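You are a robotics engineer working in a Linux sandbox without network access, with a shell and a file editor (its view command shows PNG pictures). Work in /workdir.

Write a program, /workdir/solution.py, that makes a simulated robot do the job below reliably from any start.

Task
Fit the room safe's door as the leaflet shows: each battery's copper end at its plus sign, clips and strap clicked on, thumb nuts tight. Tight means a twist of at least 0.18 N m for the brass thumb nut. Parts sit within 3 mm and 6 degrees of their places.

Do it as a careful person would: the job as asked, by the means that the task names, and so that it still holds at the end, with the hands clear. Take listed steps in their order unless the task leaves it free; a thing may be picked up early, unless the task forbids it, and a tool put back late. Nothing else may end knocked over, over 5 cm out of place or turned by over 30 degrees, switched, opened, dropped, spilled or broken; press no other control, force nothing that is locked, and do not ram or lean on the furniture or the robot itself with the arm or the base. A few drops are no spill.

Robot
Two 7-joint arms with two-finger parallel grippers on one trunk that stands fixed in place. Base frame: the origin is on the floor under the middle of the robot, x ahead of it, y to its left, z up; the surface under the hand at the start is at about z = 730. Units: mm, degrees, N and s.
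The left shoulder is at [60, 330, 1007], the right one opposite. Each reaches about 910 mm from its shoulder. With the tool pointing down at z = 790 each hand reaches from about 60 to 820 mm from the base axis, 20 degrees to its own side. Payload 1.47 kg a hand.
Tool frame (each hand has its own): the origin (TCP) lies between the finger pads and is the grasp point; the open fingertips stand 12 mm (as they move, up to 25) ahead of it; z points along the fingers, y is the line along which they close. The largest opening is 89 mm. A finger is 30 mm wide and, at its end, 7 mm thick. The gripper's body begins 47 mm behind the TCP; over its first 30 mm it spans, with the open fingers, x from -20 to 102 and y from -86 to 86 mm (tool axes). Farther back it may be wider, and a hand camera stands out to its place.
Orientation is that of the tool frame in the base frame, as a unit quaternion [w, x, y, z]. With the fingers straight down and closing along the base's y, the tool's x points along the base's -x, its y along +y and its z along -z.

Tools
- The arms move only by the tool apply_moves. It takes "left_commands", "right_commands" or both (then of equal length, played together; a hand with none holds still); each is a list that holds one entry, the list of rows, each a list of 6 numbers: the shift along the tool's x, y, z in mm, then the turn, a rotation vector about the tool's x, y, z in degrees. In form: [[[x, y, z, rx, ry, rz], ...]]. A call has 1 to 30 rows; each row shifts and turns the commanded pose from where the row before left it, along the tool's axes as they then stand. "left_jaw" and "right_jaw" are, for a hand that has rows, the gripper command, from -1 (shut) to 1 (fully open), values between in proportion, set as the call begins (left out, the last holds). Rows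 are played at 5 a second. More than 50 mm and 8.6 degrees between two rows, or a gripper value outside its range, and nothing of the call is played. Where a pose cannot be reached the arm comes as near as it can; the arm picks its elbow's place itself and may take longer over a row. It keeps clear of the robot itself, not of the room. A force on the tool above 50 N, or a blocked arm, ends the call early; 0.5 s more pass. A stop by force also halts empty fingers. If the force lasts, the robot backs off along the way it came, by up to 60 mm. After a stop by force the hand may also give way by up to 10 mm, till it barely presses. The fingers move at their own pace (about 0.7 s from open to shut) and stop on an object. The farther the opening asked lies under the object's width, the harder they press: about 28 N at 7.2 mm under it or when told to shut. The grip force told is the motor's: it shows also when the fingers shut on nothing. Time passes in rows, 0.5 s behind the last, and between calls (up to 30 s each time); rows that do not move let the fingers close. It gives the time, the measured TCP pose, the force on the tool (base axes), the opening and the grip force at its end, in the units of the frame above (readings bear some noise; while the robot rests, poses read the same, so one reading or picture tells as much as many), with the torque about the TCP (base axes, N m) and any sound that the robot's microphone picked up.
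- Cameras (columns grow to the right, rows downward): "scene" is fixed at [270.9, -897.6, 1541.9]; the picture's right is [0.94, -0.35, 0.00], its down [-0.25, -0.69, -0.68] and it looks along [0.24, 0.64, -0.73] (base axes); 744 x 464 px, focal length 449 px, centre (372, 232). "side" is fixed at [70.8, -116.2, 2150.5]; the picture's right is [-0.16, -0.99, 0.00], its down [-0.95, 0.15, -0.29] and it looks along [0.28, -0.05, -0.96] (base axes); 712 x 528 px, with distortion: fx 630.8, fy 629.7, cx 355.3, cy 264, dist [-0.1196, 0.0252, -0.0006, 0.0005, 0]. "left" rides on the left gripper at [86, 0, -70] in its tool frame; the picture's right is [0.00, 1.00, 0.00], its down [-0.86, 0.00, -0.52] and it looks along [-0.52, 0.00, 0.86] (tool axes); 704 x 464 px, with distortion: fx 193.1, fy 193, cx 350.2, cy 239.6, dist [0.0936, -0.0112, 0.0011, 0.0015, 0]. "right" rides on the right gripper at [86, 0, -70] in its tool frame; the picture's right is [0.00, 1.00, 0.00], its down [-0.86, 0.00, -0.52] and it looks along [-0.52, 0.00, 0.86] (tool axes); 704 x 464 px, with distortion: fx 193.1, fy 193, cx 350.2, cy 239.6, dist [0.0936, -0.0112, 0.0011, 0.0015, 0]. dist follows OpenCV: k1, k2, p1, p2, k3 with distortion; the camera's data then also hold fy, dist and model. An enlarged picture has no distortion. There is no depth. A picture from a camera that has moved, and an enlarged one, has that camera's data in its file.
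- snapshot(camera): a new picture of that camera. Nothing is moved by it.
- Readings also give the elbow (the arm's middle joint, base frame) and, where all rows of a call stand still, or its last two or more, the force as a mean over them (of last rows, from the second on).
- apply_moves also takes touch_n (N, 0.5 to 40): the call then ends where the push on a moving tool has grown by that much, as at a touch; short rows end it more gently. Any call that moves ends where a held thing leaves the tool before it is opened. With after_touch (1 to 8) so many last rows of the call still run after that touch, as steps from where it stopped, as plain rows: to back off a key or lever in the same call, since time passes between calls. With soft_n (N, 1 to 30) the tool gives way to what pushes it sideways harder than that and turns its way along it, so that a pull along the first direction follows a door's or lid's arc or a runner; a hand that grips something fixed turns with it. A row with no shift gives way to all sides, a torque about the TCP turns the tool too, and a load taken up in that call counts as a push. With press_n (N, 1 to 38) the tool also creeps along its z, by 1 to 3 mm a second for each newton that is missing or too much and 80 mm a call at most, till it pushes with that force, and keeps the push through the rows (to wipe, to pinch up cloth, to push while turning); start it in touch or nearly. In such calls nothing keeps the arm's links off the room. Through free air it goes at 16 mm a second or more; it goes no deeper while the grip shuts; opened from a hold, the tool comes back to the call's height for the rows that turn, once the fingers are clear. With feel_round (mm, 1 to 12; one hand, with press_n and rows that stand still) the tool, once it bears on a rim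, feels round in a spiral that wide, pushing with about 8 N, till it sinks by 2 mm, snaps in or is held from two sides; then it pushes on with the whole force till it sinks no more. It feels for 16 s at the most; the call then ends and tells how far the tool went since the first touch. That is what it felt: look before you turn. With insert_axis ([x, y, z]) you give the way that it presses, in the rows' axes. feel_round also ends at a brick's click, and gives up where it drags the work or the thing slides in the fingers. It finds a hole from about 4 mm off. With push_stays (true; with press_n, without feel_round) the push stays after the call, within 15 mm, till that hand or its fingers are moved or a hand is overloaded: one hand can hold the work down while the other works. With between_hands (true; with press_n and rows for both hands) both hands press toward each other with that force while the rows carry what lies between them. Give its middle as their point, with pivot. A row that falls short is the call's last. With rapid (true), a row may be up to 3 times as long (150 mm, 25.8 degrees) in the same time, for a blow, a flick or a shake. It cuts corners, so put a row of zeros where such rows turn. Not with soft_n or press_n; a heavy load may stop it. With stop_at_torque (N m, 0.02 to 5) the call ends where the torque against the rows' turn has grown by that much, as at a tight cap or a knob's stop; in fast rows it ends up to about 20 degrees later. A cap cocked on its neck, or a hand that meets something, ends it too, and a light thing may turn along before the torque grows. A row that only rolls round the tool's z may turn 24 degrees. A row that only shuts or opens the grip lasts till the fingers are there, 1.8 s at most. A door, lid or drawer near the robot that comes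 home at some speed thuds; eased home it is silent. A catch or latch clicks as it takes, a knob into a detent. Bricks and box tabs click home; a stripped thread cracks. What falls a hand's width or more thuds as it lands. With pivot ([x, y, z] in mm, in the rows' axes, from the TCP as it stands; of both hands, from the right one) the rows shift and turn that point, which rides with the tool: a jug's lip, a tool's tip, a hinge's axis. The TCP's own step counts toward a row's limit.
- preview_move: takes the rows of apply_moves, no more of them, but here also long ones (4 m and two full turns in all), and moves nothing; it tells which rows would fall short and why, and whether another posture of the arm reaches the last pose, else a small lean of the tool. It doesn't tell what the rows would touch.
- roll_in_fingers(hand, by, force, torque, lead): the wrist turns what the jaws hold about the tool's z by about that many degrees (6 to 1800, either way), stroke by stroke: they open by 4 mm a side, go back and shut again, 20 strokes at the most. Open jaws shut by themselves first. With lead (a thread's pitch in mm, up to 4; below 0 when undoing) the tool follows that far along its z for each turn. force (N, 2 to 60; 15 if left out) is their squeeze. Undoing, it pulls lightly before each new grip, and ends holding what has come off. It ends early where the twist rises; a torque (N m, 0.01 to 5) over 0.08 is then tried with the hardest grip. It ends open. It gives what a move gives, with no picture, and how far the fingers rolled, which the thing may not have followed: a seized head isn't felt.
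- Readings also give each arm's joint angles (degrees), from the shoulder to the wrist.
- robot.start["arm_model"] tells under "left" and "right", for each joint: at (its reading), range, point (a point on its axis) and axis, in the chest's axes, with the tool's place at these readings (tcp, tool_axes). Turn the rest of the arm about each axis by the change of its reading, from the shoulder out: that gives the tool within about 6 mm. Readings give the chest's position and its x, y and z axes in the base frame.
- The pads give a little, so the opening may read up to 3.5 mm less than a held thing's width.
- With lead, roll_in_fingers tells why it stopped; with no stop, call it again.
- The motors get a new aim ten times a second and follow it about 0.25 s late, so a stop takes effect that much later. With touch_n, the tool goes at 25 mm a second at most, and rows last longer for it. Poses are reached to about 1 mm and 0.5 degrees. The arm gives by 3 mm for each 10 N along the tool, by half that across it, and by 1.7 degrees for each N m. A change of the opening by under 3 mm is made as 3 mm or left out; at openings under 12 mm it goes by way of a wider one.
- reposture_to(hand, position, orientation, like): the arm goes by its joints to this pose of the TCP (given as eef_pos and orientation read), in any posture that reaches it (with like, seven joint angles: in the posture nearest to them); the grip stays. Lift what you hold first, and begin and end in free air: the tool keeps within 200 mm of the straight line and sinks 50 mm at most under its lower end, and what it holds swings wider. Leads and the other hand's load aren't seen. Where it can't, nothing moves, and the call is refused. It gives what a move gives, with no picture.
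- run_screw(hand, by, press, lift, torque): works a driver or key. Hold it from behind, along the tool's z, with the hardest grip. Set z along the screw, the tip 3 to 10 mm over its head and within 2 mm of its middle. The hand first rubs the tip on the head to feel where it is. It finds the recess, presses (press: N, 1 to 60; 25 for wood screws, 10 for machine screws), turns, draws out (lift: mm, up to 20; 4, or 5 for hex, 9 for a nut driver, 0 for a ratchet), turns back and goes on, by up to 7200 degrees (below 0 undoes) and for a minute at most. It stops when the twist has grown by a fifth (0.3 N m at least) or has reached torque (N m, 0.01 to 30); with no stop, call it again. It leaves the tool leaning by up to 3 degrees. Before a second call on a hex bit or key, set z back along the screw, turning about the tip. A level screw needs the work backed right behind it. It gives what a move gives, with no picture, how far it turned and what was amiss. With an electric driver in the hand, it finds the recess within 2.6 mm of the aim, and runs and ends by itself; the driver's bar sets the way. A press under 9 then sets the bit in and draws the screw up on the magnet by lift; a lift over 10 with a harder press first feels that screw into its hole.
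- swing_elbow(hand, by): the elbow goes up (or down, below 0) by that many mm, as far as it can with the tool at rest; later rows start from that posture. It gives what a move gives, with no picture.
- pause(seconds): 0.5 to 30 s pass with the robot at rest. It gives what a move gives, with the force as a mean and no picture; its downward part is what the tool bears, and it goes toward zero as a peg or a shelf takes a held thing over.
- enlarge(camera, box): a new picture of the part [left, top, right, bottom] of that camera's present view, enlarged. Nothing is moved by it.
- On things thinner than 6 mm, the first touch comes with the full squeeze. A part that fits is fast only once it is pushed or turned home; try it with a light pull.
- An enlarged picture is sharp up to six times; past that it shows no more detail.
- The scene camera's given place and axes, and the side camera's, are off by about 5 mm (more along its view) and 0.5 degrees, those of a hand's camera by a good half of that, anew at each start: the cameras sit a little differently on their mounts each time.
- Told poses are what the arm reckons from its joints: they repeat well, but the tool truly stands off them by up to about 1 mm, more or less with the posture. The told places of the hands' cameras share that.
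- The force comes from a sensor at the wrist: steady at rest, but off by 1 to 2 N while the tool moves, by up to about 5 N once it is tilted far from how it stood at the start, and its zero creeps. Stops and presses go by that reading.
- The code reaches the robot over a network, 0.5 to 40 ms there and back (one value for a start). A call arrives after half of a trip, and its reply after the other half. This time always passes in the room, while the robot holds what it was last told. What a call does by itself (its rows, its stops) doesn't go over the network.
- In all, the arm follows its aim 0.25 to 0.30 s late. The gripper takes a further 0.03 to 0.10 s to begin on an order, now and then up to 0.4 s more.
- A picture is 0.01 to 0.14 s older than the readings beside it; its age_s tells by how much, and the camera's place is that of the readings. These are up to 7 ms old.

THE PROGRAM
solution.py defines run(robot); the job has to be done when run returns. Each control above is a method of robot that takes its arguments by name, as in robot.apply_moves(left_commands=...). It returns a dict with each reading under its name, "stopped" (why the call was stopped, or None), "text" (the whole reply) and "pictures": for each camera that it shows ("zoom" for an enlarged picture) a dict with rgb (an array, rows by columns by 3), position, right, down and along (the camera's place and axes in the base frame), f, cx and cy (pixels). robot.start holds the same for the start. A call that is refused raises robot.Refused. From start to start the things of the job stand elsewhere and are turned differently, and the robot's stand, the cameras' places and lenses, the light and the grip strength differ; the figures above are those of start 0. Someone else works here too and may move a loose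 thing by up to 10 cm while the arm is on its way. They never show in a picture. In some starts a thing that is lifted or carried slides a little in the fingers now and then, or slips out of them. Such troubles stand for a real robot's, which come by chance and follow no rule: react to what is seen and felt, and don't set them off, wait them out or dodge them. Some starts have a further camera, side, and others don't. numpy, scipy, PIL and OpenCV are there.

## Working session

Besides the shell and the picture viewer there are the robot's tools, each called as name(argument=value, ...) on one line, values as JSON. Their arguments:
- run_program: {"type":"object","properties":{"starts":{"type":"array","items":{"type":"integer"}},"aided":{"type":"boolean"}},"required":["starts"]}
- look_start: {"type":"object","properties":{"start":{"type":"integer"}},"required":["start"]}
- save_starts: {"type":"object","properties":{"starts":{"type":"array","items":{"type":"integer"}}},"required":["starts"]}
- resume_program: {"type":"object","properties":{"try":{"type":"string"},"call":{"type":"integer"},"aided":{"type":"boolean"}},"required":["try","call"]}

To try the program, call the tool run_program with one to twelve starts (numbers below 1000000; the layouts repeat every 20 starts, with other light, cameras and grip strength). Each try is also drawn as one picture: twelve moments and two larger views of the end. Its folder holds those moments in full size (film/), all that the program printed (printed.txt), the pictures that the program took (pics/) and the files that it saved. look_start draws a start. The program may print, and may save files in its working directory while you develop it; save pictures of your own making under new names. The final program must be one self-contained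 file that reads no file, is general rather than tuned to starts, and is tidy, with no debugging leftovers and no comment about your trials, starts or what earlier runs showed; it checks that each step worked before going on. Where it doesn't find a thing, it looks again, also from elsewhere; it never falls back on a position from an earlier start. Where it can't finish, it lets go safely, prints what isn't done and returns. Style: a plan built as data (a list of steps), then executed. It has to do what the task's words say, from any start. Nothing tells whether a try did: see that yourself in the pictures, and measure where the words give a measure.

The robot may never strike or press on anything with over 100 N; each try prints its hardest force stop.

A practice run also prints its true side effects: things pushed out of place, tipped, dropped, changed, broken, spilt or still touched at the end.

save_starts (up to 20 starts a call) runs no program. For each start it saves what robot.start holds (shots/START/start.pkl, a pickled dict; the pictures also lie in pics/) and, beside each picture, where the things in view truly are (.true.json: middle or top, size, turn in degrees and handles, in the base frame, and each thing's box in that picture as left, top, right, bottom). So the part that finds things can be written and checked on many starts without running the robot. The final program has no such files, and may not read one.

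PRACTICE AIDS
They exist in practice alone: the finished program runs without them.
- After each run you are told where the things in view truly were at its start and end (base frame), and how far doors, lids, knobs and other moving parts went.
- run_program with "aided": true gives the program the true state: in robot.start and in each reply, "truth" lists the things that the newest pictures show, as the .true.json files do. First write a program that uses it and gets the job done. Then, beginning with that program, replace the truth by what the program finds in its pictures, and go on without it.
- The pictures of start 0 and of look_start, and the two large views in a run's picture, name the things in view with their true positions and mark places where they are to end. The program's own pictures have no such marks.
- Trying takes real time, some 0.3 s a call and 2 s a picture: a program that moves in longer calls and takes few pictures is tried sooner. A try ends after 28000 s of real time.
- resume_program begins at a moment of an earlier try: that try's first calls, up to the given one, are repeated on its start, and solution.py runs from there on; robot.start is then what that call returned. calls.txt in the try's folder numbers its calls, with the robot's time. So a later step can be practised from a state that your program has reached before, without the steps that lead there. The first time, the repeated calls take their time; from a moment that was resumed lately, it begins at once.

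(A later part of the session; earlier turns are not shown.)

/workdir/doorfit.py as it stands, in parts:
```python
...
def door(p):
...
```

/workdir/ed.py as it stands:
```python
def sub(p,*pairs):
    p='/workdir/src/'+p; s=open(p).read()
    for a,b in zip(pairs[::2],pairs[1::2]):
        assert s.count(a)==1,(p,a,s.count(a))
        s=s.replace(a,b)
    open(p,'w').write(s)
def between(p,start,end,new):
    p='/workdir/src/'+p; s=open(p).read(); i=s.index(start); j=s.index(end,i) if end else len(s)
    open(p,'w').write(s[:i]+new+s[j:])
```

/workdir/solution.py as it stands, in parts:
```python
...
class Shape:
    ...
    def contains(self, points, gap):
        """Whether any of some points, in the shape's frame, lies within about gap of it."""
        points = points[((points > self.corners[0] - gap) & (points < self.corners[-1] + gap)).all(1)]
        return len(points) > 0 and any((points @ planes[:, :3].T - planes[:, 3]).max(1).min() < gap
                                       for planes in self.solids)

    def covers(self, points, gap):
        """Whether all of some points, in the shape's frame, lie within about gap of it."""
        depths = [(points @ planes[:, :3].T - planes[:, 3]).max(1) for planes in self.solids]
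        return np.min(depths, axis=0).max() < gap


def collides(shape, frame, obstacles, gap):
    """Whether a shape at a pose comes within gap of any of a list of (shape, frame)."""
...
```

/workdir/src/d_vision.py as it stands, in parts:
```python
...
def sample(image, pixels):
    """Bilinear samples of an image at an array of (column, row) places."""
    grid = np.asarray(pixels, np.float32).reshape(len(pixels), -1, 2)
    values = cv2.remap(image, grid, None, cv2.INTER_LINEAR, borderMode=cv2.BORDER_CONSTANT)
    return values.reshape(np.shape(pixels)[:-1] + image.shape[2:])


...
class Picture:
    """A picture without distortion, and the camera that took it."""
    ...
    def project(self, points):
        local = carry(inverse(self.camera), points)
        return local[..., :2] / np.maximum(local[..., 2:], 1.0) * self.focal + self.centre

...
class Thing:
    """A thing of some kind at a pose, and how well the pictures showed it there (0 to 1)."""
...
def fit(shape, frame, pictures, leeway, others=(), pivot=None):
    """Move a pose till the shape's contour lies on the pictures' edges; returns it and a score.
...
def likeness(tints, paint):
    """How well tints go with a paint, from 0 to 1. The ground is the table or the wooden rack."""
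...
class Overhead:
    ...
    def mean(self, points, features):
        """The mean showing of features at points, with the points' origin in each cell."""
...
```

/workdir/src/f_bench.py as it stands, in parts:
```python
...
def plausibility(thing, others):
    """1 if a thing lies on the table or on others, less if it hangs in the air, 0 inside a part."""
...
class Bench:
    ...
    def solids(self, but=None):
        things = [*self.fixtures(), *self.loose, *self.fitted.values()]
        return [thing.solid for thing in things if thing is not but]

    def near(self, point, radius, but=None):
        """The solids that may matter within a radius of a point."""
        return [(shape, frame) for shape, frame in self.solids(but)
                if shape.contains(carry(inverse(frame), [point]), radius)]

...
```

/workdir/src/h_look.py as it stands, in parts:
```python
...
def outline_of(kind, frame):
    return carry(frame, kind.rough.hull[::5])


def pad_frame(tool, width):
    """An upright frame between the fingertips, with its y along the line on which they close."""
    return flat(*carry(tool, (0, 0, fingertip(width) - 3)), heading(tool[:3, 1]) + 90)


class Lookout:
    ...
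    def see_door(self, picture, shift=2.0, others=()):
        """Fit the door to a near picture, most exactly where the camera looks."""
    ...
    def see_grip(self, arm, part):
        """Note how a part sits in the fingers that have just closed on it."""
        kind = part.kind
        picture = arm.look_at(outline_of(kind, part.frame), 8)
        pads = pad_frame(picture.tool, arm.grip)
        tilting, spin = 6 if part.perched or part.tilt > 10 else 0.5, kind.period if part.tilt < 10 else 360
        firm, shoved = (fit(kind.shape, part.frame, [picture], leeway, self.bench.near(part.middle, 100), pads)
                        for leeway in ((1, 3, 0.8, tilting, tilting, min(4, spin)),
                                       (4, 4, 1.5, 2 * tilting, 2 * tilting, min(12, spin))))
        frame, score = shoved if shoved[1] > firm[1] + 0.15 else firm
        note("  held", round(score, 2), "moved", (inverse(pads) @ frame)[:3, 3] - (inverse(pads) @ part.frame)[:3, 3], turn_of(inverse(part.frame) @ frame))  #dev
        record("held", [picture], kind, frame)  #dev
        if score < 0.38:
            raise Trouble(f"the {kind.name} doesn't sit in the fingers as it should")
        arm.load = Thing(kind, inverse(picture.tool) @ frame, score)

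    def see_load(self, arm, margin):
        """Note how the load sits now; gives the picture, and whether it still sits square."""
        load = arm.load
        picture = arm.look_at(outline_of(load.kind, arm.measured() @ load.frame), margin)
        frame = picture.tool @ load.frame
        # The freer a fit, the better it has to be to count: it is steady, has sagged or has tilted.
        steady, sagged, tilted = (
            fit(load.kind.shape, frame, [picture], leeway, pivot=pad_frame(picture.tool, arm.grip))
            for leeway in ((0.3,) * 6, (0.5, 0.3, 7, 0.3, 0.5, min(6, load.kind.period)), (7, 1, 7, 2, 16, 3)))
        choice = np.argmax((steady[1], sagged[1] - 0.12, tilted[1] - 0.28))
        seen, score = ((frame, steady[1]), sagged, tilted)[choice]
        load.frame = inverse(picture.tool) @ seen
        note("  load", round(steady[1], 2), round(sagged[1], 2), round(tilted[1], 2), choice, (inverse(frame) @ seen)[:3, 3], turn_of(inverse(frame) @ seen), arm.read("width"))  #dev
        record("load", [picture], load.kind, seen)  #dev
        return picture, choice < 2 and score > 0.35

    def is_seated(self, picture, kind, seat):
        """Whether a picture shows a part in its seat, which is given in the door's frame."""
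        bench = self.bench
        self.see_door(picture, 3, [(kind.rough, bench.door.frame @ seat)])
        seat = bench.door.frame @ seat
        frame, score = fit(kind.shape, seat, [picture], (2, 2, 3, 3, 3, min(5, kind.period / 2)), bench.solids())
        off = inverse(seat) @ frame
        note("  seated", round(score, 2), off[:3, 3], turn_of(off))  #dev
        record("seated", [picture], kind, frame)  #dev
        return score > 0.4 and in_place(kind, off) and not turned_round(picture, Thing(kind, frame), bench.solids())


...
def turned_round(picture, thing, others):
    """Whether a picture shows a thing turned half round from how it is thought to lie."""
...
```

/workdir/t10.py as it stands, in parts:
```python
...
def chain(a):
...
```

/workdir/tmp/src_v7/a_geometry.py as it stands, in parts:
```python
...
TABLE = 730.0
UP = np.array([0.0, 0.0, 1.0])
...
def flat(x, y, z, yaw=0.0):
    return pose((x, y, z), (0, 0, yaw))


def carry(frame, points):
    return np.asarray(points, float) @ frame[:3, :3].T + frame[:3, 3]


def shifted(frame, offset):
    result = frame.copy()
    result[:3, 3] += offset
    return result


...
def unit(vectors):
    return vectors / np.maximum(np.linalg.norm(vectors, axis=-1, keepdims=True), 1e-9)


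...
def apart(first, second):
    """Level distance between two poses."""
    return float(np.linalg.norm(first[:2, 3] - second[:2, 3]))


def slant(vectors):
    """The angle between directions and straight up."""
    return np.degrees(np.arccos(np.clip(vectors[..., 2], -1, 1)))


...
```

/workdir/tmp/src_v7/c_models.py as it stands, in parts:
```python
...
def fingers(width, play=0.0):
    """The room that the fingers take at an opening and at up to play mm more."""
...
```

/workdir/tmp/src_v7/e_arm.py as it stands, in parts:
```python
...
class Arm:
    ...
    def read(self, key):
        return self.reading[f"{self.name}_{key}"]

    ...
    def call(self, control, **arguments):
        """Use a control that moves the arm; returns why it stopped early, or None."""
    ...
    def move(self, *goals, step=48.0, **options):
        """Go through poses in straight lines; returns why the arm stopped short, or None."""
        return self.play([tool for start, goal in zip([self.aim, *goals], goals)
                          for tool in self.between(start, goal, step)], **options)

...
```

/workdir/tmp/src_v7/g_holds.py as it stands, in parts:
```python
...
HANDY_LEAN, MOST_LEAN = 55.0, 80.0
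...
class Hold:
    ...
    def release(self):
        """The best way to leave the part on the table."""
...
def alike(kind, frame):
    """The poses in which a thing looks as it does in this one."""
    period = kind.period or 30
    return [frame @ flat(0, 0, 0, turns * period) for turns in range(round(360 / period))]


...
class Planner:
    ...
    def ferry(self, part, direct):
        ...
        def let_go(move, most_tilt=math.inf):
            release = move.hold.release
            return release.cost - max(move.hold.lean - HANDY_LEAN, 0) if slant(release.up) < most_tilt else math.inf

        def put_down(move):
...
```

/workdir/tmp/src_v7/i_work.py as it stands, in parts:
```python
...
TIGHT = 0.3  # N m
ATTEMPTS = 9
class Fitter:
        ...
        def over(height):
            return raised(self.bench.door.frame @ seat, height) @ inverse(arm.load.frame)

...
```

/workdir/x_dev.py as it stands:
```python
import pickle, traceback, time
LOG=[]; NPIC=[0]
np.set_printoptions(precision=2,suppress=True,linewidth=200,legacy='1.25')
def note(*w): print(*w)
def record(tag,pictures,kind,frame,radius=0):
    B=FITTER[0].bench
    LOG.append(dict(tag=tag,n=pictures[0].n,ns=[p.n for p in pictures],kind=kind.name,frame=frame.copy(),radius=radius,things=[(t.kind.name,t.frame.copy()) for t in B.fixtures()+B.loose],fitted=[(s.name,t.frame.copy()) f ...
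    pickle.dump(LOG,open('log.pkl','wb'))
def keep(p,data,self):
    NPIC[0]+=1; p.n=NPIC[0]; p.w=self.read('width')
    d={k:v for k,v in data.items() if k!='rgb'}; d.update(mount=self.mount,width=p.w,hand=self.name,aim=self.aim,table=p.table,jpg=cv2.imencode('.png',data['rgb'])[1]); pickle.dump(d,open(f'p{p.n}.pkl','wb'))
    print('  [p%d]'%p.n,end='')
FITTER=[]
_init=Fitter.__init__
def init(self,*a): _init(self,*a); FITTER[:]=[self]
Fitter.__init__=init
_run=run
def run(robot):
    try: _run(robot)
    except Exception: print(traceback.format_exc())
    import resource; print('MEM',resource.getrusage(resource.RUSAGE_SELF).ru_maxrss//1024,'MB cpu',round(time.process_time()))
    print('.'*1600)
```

```bash
cd /workdir; cat src/a_geometry.py | head -150; sed -n 1,60p src/c_models.py; grep -n '#dev' src/*.py | wc -l; for f in src/*.py; do awk -v f=$f 'length>110 && !/#dev/ {print f":"NR": "$0}' $f; done
```

```text
# ---------------------------------------------------------------- geometry
# Poses are 4x4 matrices in the base frame. Lengths are mm, angles degrees.

TABLE = 730.0
UP = np.array([0.0, 0.0, 1.0])


def turn(vector):
    """Rotation matrix of a rotation vector."""
    return cv2.Rodrigues(np.radians(np.asarray(vector, float)))[0]


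def turn_of(matrix):
    """Rotation vector of a rotation matrix."""
    return Rotation.from_matrix(matrix[:3, :3]).as_rotvec(degrees=True)


def pose(position=(0, 0, 0), rotation=(0, 0, 0)):
    result = np.eye(4)
    result[:3, :3] = turn(rotation)
    result[:3, 3] = position
    return result


def flat(x, y, z, yaw=0.0):
    return pose((x, y, z), (0, 0, yaw))


def carry(frame, points):
    return np.asarray(points, float) @ frame[:3, :3].T + frame[:3, 3]


def shifted(frame, offset):
    result = frame.copy()
    result[:3, 3] += offset
    return result


def raised(frame, height):
    return shifted(frame, UP * height)


def unit(vectors):
    return vectors / np.maximum(np.linalg.norm(vectors, axis=-1, keepdims=True), 1e-9)


def wrap(angle, period=360.0):
    return (angle + period / 2) % period - period / 2


def heading(vector):
    return math.degrees(math.atan2(vector[1], vector[0]))


def bearing(angle):
    return np.array([math.cos(math.radians(angle)), math.sin(math.radians(angle)), 0.0])


def apart(first, second):
    """Level distance between two poses."""
    return float(np.linalg.norm(first[:2, 3] - second[:2, 3]))


def slant(vectors):
    """The angle between directions and straight up."""
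    return np.degrees(np.arccos(np.clip(vectors[..., 2], -1, 1)))


def righting(vector):
    """The shortest turn that brings a direction straight up."""
    return unit(np.cross(vector, UP)) * slant(vector)


def turned_about(point, rotation, frame):
    return pose(point, rotation) @ shifted(frame, -point)


FINGERS_DOWN = pose(rotation=(180, 0, 0))


def hand_pose(position, yaw, lean=(0, 0, 0)):
    """Fingers down with the camera side toward yaw, then leant by a level rotation vector."""
    return pose(position, lean) @ flat(0, 0, 0, yaw) @ FINGERS_DOWN


def lean_toward(direction, angle):
    """The lean that swings the fingertips toward a compass direction."""
    return bearing(direction - 90) * angle


def yaw_and_lean(tool):
    """The inverse of hand_pose."""
    lean = -righting(-tool[:3, 2])
    return heading(turn(-lean) @ tool[:3, 0]), lean


class Chain:
    """An arm's kinematics, from the model that the robot gives."""

    LEAST_BEND = 42

    def __init__(self, model, chest):
        self.zero = np.array(model["at"])
        self.limits = np.array(model["range"]) + (7.0, -7.0)
        self.limits[3] = self.LEAST_BEND, self.limits[3, 1] + 8  # Swung aside, the elbow folds less.
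        self.points = carry(chest, model["point"])
        self.axes = unit(np.array(model["axis"]) @ chest[:3, :3].T)
        self.tool = pose(model["tcp"])
        self.tool[:3, :3] = Rotation.from_matrix(np.array(model["tool_axes"]).T).as_matrix()
        self.tool = chest @ self.tool
        self.shoulder = self.points[0]
        self.sense = np.sign(self.axes[0, 2])
        tool, points, _ = self.forward(np.array([0, 0, 0, self.LEAST_BEND, 0, 0, 0]))
        wrist = carry(inverse(tool), points[5])
        self.hand, self.crank = -wrist[2], math.hypot(*wrist[:2])
        self.span = np.linalg.norm(points[5] - self.shoulder)

    def forward(self, joints):
        """The tool's pose, and each joint's point and axis."""
        rotation, offset = np.eye(3), np.zeros(3)
        points, axes = np.empty((7, 3)), np.empty((7, 3))
        for i, angle in enumerate(joints - self.zero):
            points[i], axes[i] = rotation @ self.points[i] + offset, rotation @ self.axes[i]
            step = turn(axes[i] * angle)
            rotation, offset = step @ rotation, step @ (offset - points[i]) + points[i]
        frame = np.eye(4)
        frame[:3, :3], frame[:3, 3] = rotation, offset
        return frame @ self.tool, points, axes

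    def azimuth(self, tools):
        out = tools[..., :3, 3] - self.shoulder
        return np.degrees(np.arctan2(out[..., 1], out[..., 0]))

    def wrist_turn(self, tools):
        """How far the camera side is turned from pointing away from the shoulder."""
        side, ahead = tools[..., :3, 0], tools[..., :3, 2]
        level = side[..., :2] + ahead[..., :2] * side[..., 2:] / np.maximum(1 - ahead[..., 2:], 1e-6)
        return wrap(np.degrees(np.arctan2(level[..., 1], level[..., 0])) - self.azimuth(tools))

    def slack(self, tools):
        """About how much farther the arm could stretch."""
        ahead = tools[..., :3, 2]
        out = tools[..., :3, 3] - ahead * self.hand - self.shoulder
        crank = unit(out - ahead * (out * ahead).sum(-1, keepdims=True)) * self.crank
        return self.span - np.linalg.norm(out - crank, axis=-1)

    def solve(self, tool):
        """Elbow-up joint angles that reach a pose with room to spare, or None."""
        if self.slack(tool) < 0:
            return None


# ---------------------------------------------------------------- the things
# Each stands on z = 0 of its own frame. The door's x runs toward the bolts and its y toward the
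# key barrel, as in the leaflet's view from above.

ALONG_X = pose(rotation=(0, 90, 0))
ALONG_Y = pose(rotation=(90, 0, 0))

# Lines on which the fingers may close.
BY_X, BY_Y, BY_Z = np.eye(3)[:, None]
ROUND_Z = np.array([bearing(angle) for angle in range(0, 180, 30)])
ROUND_X = np.array([np.roll(bearing(angle), 1) for angle in range(0, 180, 15)])


@dataclass(eq=False)
class Grip:
    """Where the fingers can hold a part, in its frame."""
    width: float
    lines: np.ndarray
    at: tuple
    past: tuple  # How far the fingertips may go beyond that point, the best first.


@dataclass(eq=False)
class Kind:
    """A sort of thing."""
    name: str
    shape: Shape
    period: float = 360  # It looks the same again after such a turn about z; 0 if it is round.
    grips: tuple = ()
    falls: tuple = ()  # The turns by which it may lie otherwise than upright.
    rough: Shape = None  # How it looks from afar.
    roll: float = 360  # It looks the same again after such a turn about x.

    def __post_init__(self):
        self.rough = self.rough or self.shape
        self.middle = (self.rough.hull.min(0) + self.rough.hull.max(0)) / 2
        self.core = self.rough.hull.mean(0)
        self.size = float(np.linalg.norm(self.rough.hull - self.middle, axis=1).max())
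        self.rests = [self.resting(pose(rotation=fall)) for fall in ((0, 0, 0), *self.falls)]

    def resting(self, turned):
        """The pose, turned so, in which it stands on z = 0 with its middle over the origin."""
        x, y, _ = carry(turned, self.middle)
        return shifted(turned, (-x, -y, -carry(turned, self.rough.hull)[:, 2].min()))

    @cache
    def topples(self, *up):
        """The direction in its frame that comes to be on top when it is let go with this one up."""
        up, levers = unit(np.array(up)), self.core - self.rough.hull
        for step in [0.05] * 40 + [0.01] * 10:
            tries = unit(up + step * (np.array(list(product((0, 1, -1), repeat=3)))))
            up = tries[(tries @ levers.T).max(1).argmin()]
        return up if self.falls else UP


def door_shape():
    shape = Shape(3).box((0, 0), (300, 190), 0, 5, weight=0)
    shape.line((150, -91, 5), (150, 91, 5))
30
src/d_vision.py:383:                 merit *= min(1.0, 0.2 + likeness(sample(self.tint, self.picture.project(shown)), paint).mean())
src/e_arm.py:75:         return (wrist - shoulder) @ unit(np.cross(UP, berth - shoulder)) * np.sign(self.chain.shoulder[1]) < 200
src/e_arm.py:181:         picture = Picture(data, self.mount, [fingers(round(self.read("width")))], np.median(self.tables, axis=0))
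src/f_bench.py:21:     return not first.kind.rough.covers(carry(inverse(first.frame) @ second.frame, second.kind.rough.hull), gap)
src/f_bench.py:75:     if collides(shape, frame, parts, -4) or any(other.contains(carry(inverse(there), core), -1.5) for other, there in parts):
src/f_bench.py:181:             thing.score = np.mean(np.sqrt(scores)) ** 2 * (shown / max(usual, 1)) ** 0.6 * plausibility(thing, others)
src/g_holds.py:54:                 cost = 1.5 * (slant(up) + max(map(slant, nearly))) + fall + 6 * drop + 3 * max(lean - HANDY_LEAN, 0)
src/g_holds.py:193:             return release.cost - max(move.hold.lean - HANDY_LEAN, 0) if slant(release.up) < most_tilt else math.inf
src/g_holds.py:218:         frames = np.array([flat(x, y, TABLE, yaw) @ release.frame for x, y in spots for yaw in range(0, 360, 45)])
src/h_look.py:117:                 colours = np.log(sample(picture.rgb, picture.project(carry(self.bench.door.frame, patch))) + 8.0)
src/h_look.py:141:         firm, shoved = (fit(kind.shape, part.frame, [picture], leeway, self.bench.near(part.middle, 100), pads)
src/h_look.py:159:             for leeway in ((0.3,) * 6, (0.5, 0.3, 7, 0.3, 0.5, min(6, load.kind.period)), (7, 1, 7, 2, 16, 3)))
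src/h_look.py:172:         frame, score = fit(kind.shape, seat, [picture], (2, 2, 3, 3, 3, min(5, kind.period / 2)), bench.solids())
src/h_look.py:176:         return score > 0.4 and in_place(kind, off) and not turned_round(picture, Thing(kind, frame), bench.solids())
src/h_look.py:205:     return np.linalg.norm(carry(off, kind.middle) - kind.middle) < 2.7 and math.hypot(slant(off[:3, 2]), spin) < 5.5
src/i_work.py:142:             self.lookout.see_door(picture, 2 if looks else 4, [(step.kind.rough, picture.tool @ arm.load.frame)])
src/i_work.py:156:             spin = kind.period * count * 0.4 % kind.period if 0 < kind.period < 90 else 0  # For teeth to mesh.
src/i_work.py:157:             tool = self.bench.door.frame @ shifted(seat @ flat(0, 0, step.stand, spin), probe) @ inverse(arm.load.frame)
src/i_work.py:188:                 stopped = arm.call("roll_in_fingers", hand=arm.name, by=1800, force=15, torque=TIGHT, lead=1.0)
src/i_work.py:202:             seat = min(alike(step.kind, seat), key=lambda frame: np.linalg.norm(door.frame @ frame - move.part.frame))
src/i_work.py:314:         while (left := [step for step in self.plan if step not in self.bench.fitted]) and troubles[left[0]] < ATTEMPTS:
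```

```bash
cd /workdir; python - <<'E'
from ed import *
sub('d_vision.py','''                merit *= min(1.0, 0.2 + likeness(sample(self.tint, self.picture.project(shown)), paint).mean())
''','''                tints = sample(self.tint, self.picture.project(shown))
                merit *= min(1.0, 0.2 + likeness(tints, paint).mean())
''')
sub('e_arm.py','''        return (wrist - shoulder) @ unit(np.cross(UP, berth - shoulder)) * np.sign(self.chain.shoulder[1]) < 200
''','''        inward = unit(np.cross(UP, berth - shoulder)) * np.sign(self.chain.shoulder[1])
        return (wrist - shoulder) @ inward < 200
''','''        picture = Picture(data, self.mount, [fingers(round(self.read("width")))], np.median(self.tables, axis=0))
''','''        hand = fingers(round(self.read("width")))
        picture = Picture(data, self.mount, [hand], np.median(self.tables, axis=0))
''')
sub('f_bench.py','''    return not first.kind.rough.covers(carry(inverse(first.frame) @ second.frame, second.kind.rough.hull), gap)
''','''    hull = carry(inverse(first.frame) @ second.frame, second.kind.rough.hull)
    return not first.kind.rough.covers(hull, gap)
''','''    if collides(shape, frame, parts, -4) or any(other.contains(carry(inverse(there), core), -1.5) for other, there in parts):
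''','''    if (collides(shape, frame, parts, -4)
            or any(other.contains(carry(inverse(there), core), -1.5) for other, there in parts)):
''','''            thing.score = np.mean(np.sqrt(scores)) ** 2 * (shown / max(usual, 1)) ** 0.6 * plausibility(thing, others)
''','''            thing.score = (np.mean(np.sqrt(scores)) ** 2 * (shown / max(usual, 1)) ** 0.6
                           * plausibility(thing, others))
''')
sub('g_holds.py','''                cost = 1.5 * (slant(up) + max(map(slant, nearly))) + fall + 6 * drop + 3 * max(lean - HANDY_LEAN, 0)
''','''                cost = (1.5 * (slant(up) + max(map(slant, nearly))) + fall + 6 * drop
                        + 3 * max(lean - HANDY_LEAN, 0))
''','''            release = move.hold.release
            return release.cost - max(move.hold.lean - HANDY_LEAN, 0) if slant(release.up) < most_tilt else math.inf
''','''            release, counted = move.hold.release, max(move.hold.lean - HANDY_LEAN, 0)
            return release.cost - counted if slant(release.up) < most_tilt else math.inf
''','''        frames = np.array([flat(x, y, TABLE, yaw) @ release.frame for x, y in spots for yaw in range(0, 360, 45)])
''','''        frames = np.array([flat(x, y, TABLE, yaw) @ release.frame
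                           for x, y in spots for yaw in range(0, 360, 45)])
''')
sub('h_look.py','''                colours = np.log(sample(picture.rgb, picture.project(carry(self.bench.door.frame, patch))) + 8.0)
''','''                pixels = picture.project(carry(self.bench.door.frame, patch))
                colours = np.log(sample(picture.rgb, pixels) + 8.0)
''','''        pads = pad_frame(picture.tool, arm.grip)
''','''        pads, others = pad_frame(picture.tool, arm.grip), self.bench.near(part.middle, 100)
''','leeway, self.bench.near(part.middle, 100), pads)','leeway, others, pads)',
'''        frame = picture.tool @ load.frame
''','''        frame, spin = picture.tool @ load.frame, min(6, load.kind.period)
''','(0.5, 0.3, 7, 0.3, 0.5, min(6, load.kind.period))','(0.5, 0.3, 7, 0.3, 0.5, spin)',
'''        seat = bench.door.frame @ seat
        frame, score = fit(kind.shape, seat, [picture], (2, 2, 3, 3, 3, min(5, kind.period / 2)), bench.solids())
''','''        seat, others = bench.door.frame @ seat, bench.solids()
        frame, score = fit(kind.shape, seat, [picture], (2, 2, 3, 3, 3, min(5, kind.period / 2)), others)
''','not turned_round(picture, Thing(kind, frame), bench.solids())','not turned_round(picture, Thing(kind, frame), others)',
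'''    return np.linalg.norm(carry(off, kind.middle) - kind.middle) < 2.7 and math.hypot(slant(off[:3, 2]), spin) < 5.5
''','''    shift = np.linalg.norm(carry(off, kind.middle) - kind.middle)
    return shift < 2.7 and math.hypot(slant(off[:3, 2]), spin) < 5.5
''')
sub('i_work.py','''            self.lookout.see_door(picture, 2 if looks else 4, [(step.kind.rough, picture.tool @ arm.load.frame)])
            goal = over(step.lead + 4)
            miss = np.abs(outline_of(step.kind, goal @ arm.load.frame)
                          - outline_of(step.kind, picture.tool @ arm.load.frame)).max()
''','''            held = picture.tool @ arm.load.frame
            self.lookout.see_door(picture, 2 if looks else 4, [(step.kind.rough, held)])
            goal = over(step.lead + 4)
            miss = np.abs(outline_of(step.kind, goal @ arm.load.frame) - outline_of(step.kind, held)).max()
''','''            spin = kind.period * count * 0.4 % kind.period if 0 < kind.period < 90 else 0  # For teeth to mesh.
            tool = self.bench.door.frame @ shifted(seat @ flat(0, 0, step.stand, spin), probe) @ inverse(arm.load.frame)
''','''            # A gear also turns by part of a tooth, so as to mesh.
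            spin = kind.period * count * 0.4 % kind.period if 0 < kind.period < 90 else 0
            goal = self.bench.door.frame @ shifted(seat @ flat(0, 0, step.stand, spin), probe)
            tool = goal @ inverse(arm.load.frame)
''','''                stopped = arm.call("roll_in_fingers", hand=arm.name, by=1800, force=15, torque=TIGHT, lead=1.0)
''','''                stopped = arm.call("roll_in_fingers", hand=arm.name, by=1800, force=15, torque=TIGHT,
                                   lead=1.0)
''','''            seat = min(alike(step.kind, seat), key=lambda frame: np.linalg.norm(door.frame @ frame - move.part.frame))
''','''            seat = min(alike(step.kind, seat),
                       key=lambda frame: np.linalg.norm(door.frame @ frame - move.part.frame))
''','''        while (left := [step for step in self.plan if step not in self.bench.fitted]) and troubles[left[0]] < ATTEMPTS:
''','''        while ((left := [step for step in self.plan if step not in self.bench.fitted])
               and troubles[left[0]] < ATTEMPTS):
''')
E
python build.py --final; awk 'length>110' solution.py; cat > unused.py <<'E'
import ast,re
s=open('solution.py').read(); t=ast.parse(s)
names=set()
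for n in ast.walk(t):
    if isinstance(n,(ast.FunctionDef,ast.ClassDef)): names.add(n.name)
    if isinstance(n,ast.Name) and isinstance(n.ctx,ast.Store): names.add(n.id)
    if isinstance(n,ast.Attribute) and isinstance(n.ctx,ast.Store): names.add(n.attr)
    if isinstance(n,ast.alias): names.add(n.asname or n.name)
    if isinstance(n,ast.arg): names.add(n.arg)
print([n for n in names if len(re.findall(r'\b'+n+r'\b',s))<2])
for f in ast.walk(t):
    if isinstance(f,ast.FunctionDef):
        st={n.id for n in ast.walk(f) if isinstance(n,ast.Name) and isinstance(n.ctx,ast.Store)}|{a.arg for a in f.args.args}
        ld={n.id for n in ast.walk(f) if isinstance(n,ast.Name) and isinstance(n.ctx,ast.Load)}
        if st-ld-{'_','self'}: print(f.name,st-ld)
E
python unused.py; cat build.py; head -20 solution.py; sed -n 150,200p src/a_geometry.py; sed -n 60,300p src/c_models.py
```

```text
['__lt__', 'apart', '__post_init__']
import glob,sys
final='--final' in sys.argv
s=open('/workdir/src/head.py').read()+''.join(open(f).read() for f in sorted(glob.glob('/workdir/src/[a-z]_*.py')))
if final: s=''.join(l for l in s.splitlines(True) if not l.rstrip().endswith('#dev'))
for f in sys.argv[1:]:
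    if f!='--final': s+='\n\n'+open(f).read()
open('/workdir/solution.py','w').write(s)
import math
from collections import Counter
from contextlib import suppress
from dataclasses import dataclass
from functools import cache, cached_property
from heapq import heapify, heappop, heappush
from itertools import islice, product

import cv2
import numpy as np
from numpy.linalg import inv as inverse
from scipy.spatial.transform import Rotation
from scipy.stats import qmc

# ---------------------------------------------------------------- geometry
# Poses are 4x4 matrices in the base frame. Lengths are mm, angles degrees.

TABLE = 730.0
UP = np.array([0.0, 0.0, 1.0])

            return None
        joints = np.array([self.sense * self.azimuth(tool), 15.0, 0.0, 100.0, 0.0, 65.0, 0.0])
        frame, _, axes = self.forward(joints)
        joints[6] = wrap(yaw_and_lean(tool)[0] - yaw_and_lean(frame)[0]) * np.sign(axes[6, 2])
        free = [0, 1, 3, 4, 5, 6]
        for _ in range(25):
            frame, points, axes = self.forward(joints)
            error = np.r_[tool[:3, 3] - frame[:3, 3],
                          np.radians(turn_of(tool[:3, :3] @ frame[:3, :3].T)) * 200]
            if np.abs(error).max() < 0.5:
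                joints[6] = wrap(joints[6])
                inside = (joints > self.limits[:, 0]) & (joints < self.limits[:, 1])
                return joints if inside.all() else None
            jacobian = np.c_[np.cross(axes, frame[:3, 3] - points), axes * 200][free].T
            step = np.linalg.solve(jacobian.T @ jacobian + 25 * np.eye(6), jacobian.T @ error)
            joints[free] += np.degrees(step) * min(1.0, 0.5 / np.abs(step).max())
        return None
    shape.line((150, -91, 5), (150, 91, 5))
    shape.box((-148.4, 0), (3, 190), 0, 14.8, bevel=0.3, weight=0.5)
    shape.outline(rectangle((-107.9, -72), (62.3, 20.3)), 5.2)
    for side in (1, -1):
        shape.box((0, side * 93.5), (299.6, 3), 0, 14.8, bevel=0.3, weight=0.5)
        shape.rod((0, 0), 5.9, -17, 17, frame=pose((-155, side * 58, 7)) @ ALONG_Y, weight=0.5)
        # A locking bar's guide: bed, stop, rails and the cheeks that take the clip.
        shape.box((102, side * 48), (96, 27), 5, 8.8, bevel=0.3, foot=False)
        shape.box((56.2, side * 48), (4.2, 18), 8.8, 16.7, bevel=0.3, foot=False)
        for edge in (1, -1):
            shape.box((71.7, side * 48 + edge * 11.2), (25, 2.95), 8.8, 13.9, bevel=0.3, foot=False)
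            shape.box((123, side * 48 + edge * 11.45), (15.35, 3.85), 8.8, 27.6, bevel=0.3, foot=False)
        # A post of the bridge, with its stud.
        shape.prism([(20, side * 72) + bearing(a)[:2] * 7.1 for a in range(30, 360, 60)], 5, 27)
        shape.rod((20, side * 72), 2.96, 27, 40.5, bevel=0.7, foot=False)
        # Two of the circuit board's four feet.
        shape.rod((-34 + side * 22, -50 + side * 15), 4.4, 5, 11)
        shape.rod((-34 + side * 22, -50 + side * 15), 1.9, 11, 18, bevel=0.7, foot=False)
        shape.rod((-34 + side * 22, -50 - side * 15), 2.9, 5, 11)
        # The battery holder's walls and the tab that takes the strap.
        shape.box((-110 + side * 27.5, 0), (3, 88), 5, 16.7, bevel=0.3, weight=0.5)
        shape.box((-110, side * 42.4), (52, 3.3), 5, 13.8, bevel=0.3, weight=0.5)
        shape.box((-110, side * 42.5), (18, 2.9), 13.8, 22.3, bevel=0.3, weight=0.5, foot=False)
    for y in (-22, 0, 22):
        shape.box((-110, y), (52, 5.7), 7.4, 13.8, bevel=0.3, weight=0.5, foot=False)
    for y in (-33, -11, 11, 33):
        for size in ((44.5, 8.6), (43.3, 7.4)):
            shape.outline(rectangle((-110, y), size), 7.4, 0.3)
    for y in (4, -33):
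        shape.rod((20, y), 7, 5, 7, foot=False).rod((20, y), 2.95, 7, 24.6, bevel=0.7, foot=False)
    shape.rod((-52, 72), 13.95, 5, 13.7, bevel=0.3).circle((-52, 72), 10.35, 13.7)
    shape.box((-30, 34), (44, 31), 5, 9.8, bevel=0.3).outline(rectangle((-30, 34), (37.4, 25.4)), 9.8)
    return shape.paint("slate", (70, 100, 130), (-15, 0, 15), 5).paint("brass", (100, 142), (-48, 48), 9)


def leaflet_shape():
    shape = Shape(10).prism([(-2, 0), (215, 0), (150, 266)], -210, 210, frame=ALONG_Y, weight=0)
    face = pose((-4, 0, 4), (0, -60, 0))
    shape.outline(rectangle((150, 0), (300, 420)), 0, frame=face)
    shape.outline(rectangle((45, -120), (68, 108)), 0, frame=face)
    shape.outline([(87, 84), (33, 101), (11, -3), (66, -20)], 0, frame=face)
    shape.outline(rectangle((139, 0), (262, 400)), 0, 0.5, face)
    shape.outline(rectangle((139, 0), (88, 400)), 0, 0.5, face)
    return shape


def rack_shape():
    shape = Shape(3).box((0, 0), (129, 62), 0, 6)
    for slot in (-48.75, -16.25, 16.25, 48.75):
        for side in (1, -1):
            shape.box((slot + side * 9, 0), (2.5, 50), 6, 9.5, weight=0.3, foot=False)
    return shape.paint("wood", (-32.5, 0, 32.5), (-20, 0, 20), 6)


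def bar_shape():
    shape = Shape(1.5).box((-41.6, 0), (24.8, 18), 0, 18, bevel=1)
    shape.rod((-42, 0), 2.92, 18, 30.3, bevel=0.7, foot=False)
    shape.rod((0, 0), 8.95, -29.2, 53.6, bevel=1.5, frame=pose((0, 0, 9)) @ ALONG_X, foot=False)
    return shape.paint("steel", range(-20, 50, 15), (-3.5, 3.5), 5.5, 12.5)


def staple_shape(width, length, height, back, paint):
    """A clip or the strap: a back with a leg at each end."""
    shape = Shape(1.2).box((0, 0), (width, length), height - back, height, bevel=1)
    for side in (1, -1):
        shape.box((0, side * (length / 2 - 1.6)), (width, 3.2), 0, height - 2.5, bevel=1)
    return shape.paint(paint, (-4, 0, 4), np.linspace(-0.35, 0.35, 4) * length, height - back / 2)


def link_shape(size, thickness, rib, hole, paint):
    """The yoke or the bridge: a strip with a rib on it and a hole near each end."""
    shape = Shape(1.5).box((0, 0), size, 0, thickness, bevel=0.3)
    shape.box((0, 0), rib, thickness, 17, bevel=0.8, foot=False)
    shape.circle((0, hole), 4.1, thickness).circle((0, -hole), 4.1, thickness)
    return shape.paint(paint, (-3, 3), (-12, -4, 4, 12), 13).paint(paint, (0,), (-35, 35), 2)


def gear_kind(name, teeth, root, tip, paint):
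    """A gear. From afar its teeth blur into a round edge."""
    toothed = Shape(1).rod((0, 0), root, 0, 10, weight=0)
    for tooth in range(teeth):
        toothed.prism([(root - 0.3, -1.45), (tip, -0.72), (tip, 0.72), (root - 0.3, 1.45)], 0, 10,
                      frame=flat(0, 0, 0, tooth * 360 / teeth))
    blurred = Shape(1).rod((0, 0), (root + tip) / 2, 0, 10)
    spots = (-root / 2 - 1, root / 2 + 1)
    for shape in (toothed, blurred):
        shape.rod((0, 0), 6.65, 10, 17, bevel=0.3, foot=False).circle((0, 0), 3.27, 17)
        shape.paint(paint, spots, spots, 2.5, 7.5)
    grips = Grip(13.3, ROUND_Z, (0, 0, 14), (2.8,)), Grip(root + tip, ROUND_Z, (0, 0, 5), (2, 0))
    return Kind(name, toothed, 360 / teeth, grips, (OVER, ON_SIDE), blurred)


def barrel_shape():
    shape = Shape(1).rod((0, 0), 9.95, 0, 24, bevel=1.7).rod((0, 0), 11, 21.2, 25.8, bevel=1.3)
    shape.circle((0, 0), 5.95, 26).circle((0, 0), 3.65, 26)
    return shape.paint("brass", (-5.5, 5.5), (-5.5, 5.5), 4, 22)


def nut_shape():
    shape = Shape(1).rod((0, 0), 6, 0, 3.4, weight=0).rod((0, 0), 12.6, 3.4, 13.6, bevel=0.3)
    return shape.circle((0, 0), 3.2, 13.6).paint("brass", (-6, 6), (-6, 6), 6.5, 10.5)


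def motor_shape():
    shaft = pose((0, 0, 10)) @ ALONG_X
    shape = Shape(1.2).box((-20.5, 0), (32.7, 23.6), 0.2, 19.8, bevel=3.7)
    shape.box((-38, 0), (2.45, 21.2), 1, 19, bevel=1.4)
    shape.line((-35, -7, 19.8), (-35, 7, 19.8)).line((-35, -7, 0.2), (-35, 7, 0.2), -UP)
    shape.rod((0, 0), 0.95, -4.1, 14.5, frame=shaft, foot=False)
    shape.rod((0, 0), 3.95, 14.5, 38.5, frame=shaft, weight=0.5)
    return shape.paint("steel", (-28, -20, -12), (-7, 7), 5, 15).paint("copper", (20, 26, 32), (0,), 10)


def board_shape():
    shape = Shape(1.2).box((0, 0), (58, 44), 0, 1.5).box((0, 0), (19.8, 16), 1.5, 18, bevel=0.6)
    shape.rod((-19, 12), 5.9, 1.5, 8.9, bevel=0.5).box((19.4, -10.4), (11, 11), 1.5, 3.2)
    shape.circle((22, 15), 2.75, 1.5).circle((-22, -15), 2.75, 1.5)
    shape.paint("blue", (-5, 5), (-3, 3), 18).paint("black", (-20, -18), (12,), 9)
    shape.paint("green", (-25, 25), (0,), 1.5).paint("green", (-8, -1.6, 8), (16,), 1.5)
    return shape.paint("gilt", (-8, -1.6, 8), (-17, -14), 1.5)


def battery_shape():
    axis = pose((0, 0, 7)) @ ALONG_X
    shape = Shape(1).rod((0, 0), 7, -25, 23.3, bevel=0.4, frame=axis).band(7, 8.5, axis)
    shape.rod((0, 0), 2.8, 23.3, 24.8, bevel=0.3, frame=axis, weight=0.5, foot=False)
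    shape.paint("teal", (-19, -13, -7, -1), (-2.5, 2.5), 11)
    return shape.paint("copper", (13, 16, 19), (-2.5, 2.5), 11)


OVER, ON_SIDE, ON_LEFT, ON_RIGHT = (180, 0, 0), (0, 90, 0), (-90, 0, 0), (90, 0, 0)

DOOR = Kind("door", door_shape())
LEAFLET = Kind("leaflet", leaflet_shape())
RACK = Kind("battery rack", rack_shape(), 180)
BAR = Kind("locking bar", bar_shape(), 360, (
    Grip(18, BY_Y, (-22, 0, 9), (3,)), Grip(18, BY_Y, (-42, 0, 9), (2,)),
    Grip(18, ROUND_X, (-3, 0, 9), (3.5,)), Grip(18, BY_Y, (22, 0, 9), (5,))), (ON_LEFT, ON_RIGHT))
CLIP = Kind("clip", staple_shape(15.3, 33.6, 15.4, 5.25, "red"), 180, (
    Grip(33.6, BY_Y, (0, 0, 8), (4, 1, -2)), Grip(15.3, BY_X, (0, 0, 12.8), (2.3, 7))),
    (ON_SIDE, OVER, ON_LEFT))
YOKE = Kind("yoke", link_shape((21.4, 119.5), 3.9, (14, 39.7), 48, "brass"), 180, (
    Grip(14, BY_X, (0, 0, 11), (5, 1)), Grip(39.7, BY_Y, (0, 0, 11), (5, 1)),
    *(Grip(14, BY_X, (0, y, 11), (5, 1)) for y in (-12, 12)),
    Grip(21.4, BY_X, (0, 0, 2), (4,)), Grip(17, BY_Z, (0, 0, 8.5), (2, -2)),
    Grip(39.7, BY_Y, (0, 0, 14.5), (2, -1))), ((0, 106, 0), OVER))
BARREL = Kind("key barrel", barrel_shape(), 0, (
    Grip(21.7, ROUND_Z, (0, 0, 22), (9, 4)), Grip(20, ROUND_Z, (0, 0, 10), (2, -2))),
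    ((0, 87, 0), OVER))
MOTOR = Kind("motor", motor_shape(), 360, (
    *(Grip(24, BY_Y, (x, 0, 10), (3, 0)) for x in (-19, -29, -10)),
    Grip(20, BY_Z, (-20, 0, 10), (2,))), (ON_LEFT, ON_RIGHT), roll=180)
SMALL_GEAR = gear_kind("small gear", 15, 11.6, 14.0, "blue")
LARGE_GEAR = gear_kind("large gear", 28, 22.55, 24.9, "ivory")
BOARD = Kind("circuit board", board_shape(), 360, (
    Grip(16, BY_Y, (0, 0, 14), (3.5,)), Grip(19.8, BY_X, (0, 0, 14), (3.5,)),
    *(Grip(44, BY_Y, (x, 0, 1), (5,)) for x in (0, -18, 18))), (OVER,))
BATTERY = Kind("battery", battery_shape(), 360, (
    Grip(50, BY_X, (0, 0, 7), (1, -2)), *(Grip(14, BY_Y, (x, 0, 7), (4.5, 2)) for x in (0, -16, 16))),
    roll=0.1)
STRAP = Kind("strap", staple_shape(18, 95.1, 13.8, 4, "white"), 180, (
    *(Grip(18, BY_X, (0, y, 12), (3, 6)) for y in (0, -20, 20, -36, 36)),
    *(Grip(18, BY_X, (0, y, 7), (3, 0)) for y in (-45, 45)),
    Grip(4, BY_Z, (0, 0, 11.8), (0,))), (ON_SIDE, OVER))
BRIDGE = Kind("gear bridge", link_shape((23.2, 167.1), 3.75, (12, 55.3), 72, "steel"), 180, (
    Grip(12, BY_X, (0, 0, 11), (4.5, 1)), Grip(55.3, BY_Y, (0, 0, 11), (4.5, 1)),
    *(Grip(12, BY_X, (0, y, 11), (4.5, 1)) for y in (-18, 18)),
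    Grip(23.2, BY_X, (0, 0, 2), (4,)), Grip(17, BY_Z, (0, 0, 8.5), (2, -2)),
    Grip(55.3, BY_Y, (0, 0, 14.5), (2, -1))), ((0, 113, 0), OVER))
NUT = Kind("thumb nut", nut_shape(), 0, (
    Grip(25.2, ROUND_Z, (0, 0, 8.5), (5, 2.5, -1)), Grip(13.6, BY_Z, (0, 0, 6.8), (4,))), (OVER, ON_SIDE))


# ---------------------------------------------------------------- the hand

CAMERA_IN_TOOL = pose((86.2, 0, -69.45), (0, -31.12, 0)) @ flat(0, 0, 0, 90)
HAND_BODY = (Shape(12).box((0, 0), (58, 108), -100, -45, weight=0)
             .box((0, 0), (76, 108), -170, -100, weight=0).rod((0, 0), 52, -300, -170, weight=0)
             .box((-46, 0), (28, 38), -124, -78, weight=0).box((55, 0), (44, 16), -135, -85, weight=0)
             .box((91, 0), (42, 38), -102, -60, weight=0))


def fingertip(width):
    """How far the fingertips stand ahead of the TCP at an opening."""
    return math.sqrt(55.25 ** 2 - (width / 2 - 8.9) ** 2) - 29.95


@cache
def fingers(width, play=0.0):
    """The room that the fingers take at an opening and at up to play mm more."""
    shape, tip = Shape(4), fingertip(width)
    for side, (breadth, thickness, back, front) in product((1, -1), (
            (30, 7.2, 42, 0), (16, 14.1, 42, 10.5), (32, 22, 52, 38), (32, 38, 66, 50), (16, 53, 95, 62))):
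        depth = thickness + play / 2
        shape.box((0, side * (width + depth) / 2), (breadth, depth), tip - back, tip - front, weight=0)
    return shape


def finger_outline(width):
    """The lines along which the hand's camera sees the fingers against the background."""
    shape, tip = Shape(0.8), fingertip(width)
    lines = [((15, 2.8, -1.46), (15, 5.8, -1.46)), ((15, 7.08, -3), (15, 7.08, -10)),
             ((6.95, 10.7, -10.58), (6.95, 13.3, -10.58)), ((6.95, 14.05, -12), (6.95, 14.05, -30)),
             ((-9, 0.08, -0.43), (9, 0.08, -0.43)), ((-15.44, 0.08, -6), (-15.44, 0.08, -26))]
    for ends in lines:
        for side in (1, -1):
            shape.line(*((x, side * (width / 2 + y), tip + z) for x, y, z in ends), -UP)
    return shape
```

```bash
cd /workdir; python - <<'E'
from ed import *
between('a_geometry.py','def apart(first','def slant(','')
s=open('x_dev.py').read().replace("print('.'*1600)","print('.\\n'*24)"); open('x_dev.py','w').write(s)
E
grep -n -B6 -A3 'def slant' src/a_geometry.py; python build.py x_dev.py; python -c "import solution"; OMP_NUM_THREADS=1 python t7.py 3 | tail -5; cp -r src tmp/src_v8
```

```text
53-
54-
55-def bearing(angle):
56-    return np.array([math.cos(math.radians(angle)), math.sin(math.radians(angle)), 0.0])
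57-
58-
59:def slant(vectors):
60-    """The angle between directions and straight up."""
61-    return np.degrees(np.arccos(np.clip(vectors[..., 2], -1, 1)))
62-
Traceback (most recent call last):
  File "/workdir/t7.py", line 39, in <module>
    seat=raised(B.door.frame@f.seat_of(s),s.stand); parts=sorted((p for p in B.loose if p.kind is s.kind),key=lambda p:apart(p.frame,seat)); txt=s.kind.name.split()[-1]+':'; lean=LEAN_TO_FINISH[s.finish]; t=time.time()
                                                          ~~~~~~^^^^^^^^^^^^^^^^^^^^^^^^^^^^^^^^^^^^^^^^^^^^^^^^^^^^^^^^^^^^^^^^^^^^^^^^^^^
  File "/workdir/t7.py", line 39, in <lambda>
    seat=raised(B.door.frame@f.seat_of(s),s.stand); parts=sorted((p for p in B.loose if p.kind is s.kind),key=lambda p:apart(p.frame,seat)); txt=s.kind.name.split()[-1]+':'; lean=LEAN_TO_FINISH[s.finish]; t=time.time()
                                                                                                                       ^^^^^
NameError: name 'apart' is not defined
```

```bash
cd /workdir; echo "def apart(a,b): return float(np.linalg.norm(a[:2,3]-b[:2,3]))" >> dev.py; OMP_NUM_THREADS=1 python t7.py 3 | tail -5
```

```text
3 2s bar:r3/0/14 bar:r3/0/14 clip:r3/0/14 clip:r3/0/14 yoke:r1/0/14 barrel:r0/0/14 motor:r7/0/14 gear:r0/0/14 gear:r0/0/14 board:l1/0/14 battery:l2/0/14~ battery:l7/0/9 battery:r2/0/14 battery:l7/0/9 strap:l1/0/14 bridge:r1/0/14 nut:r0/0/14 nut:r0/0/14
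```

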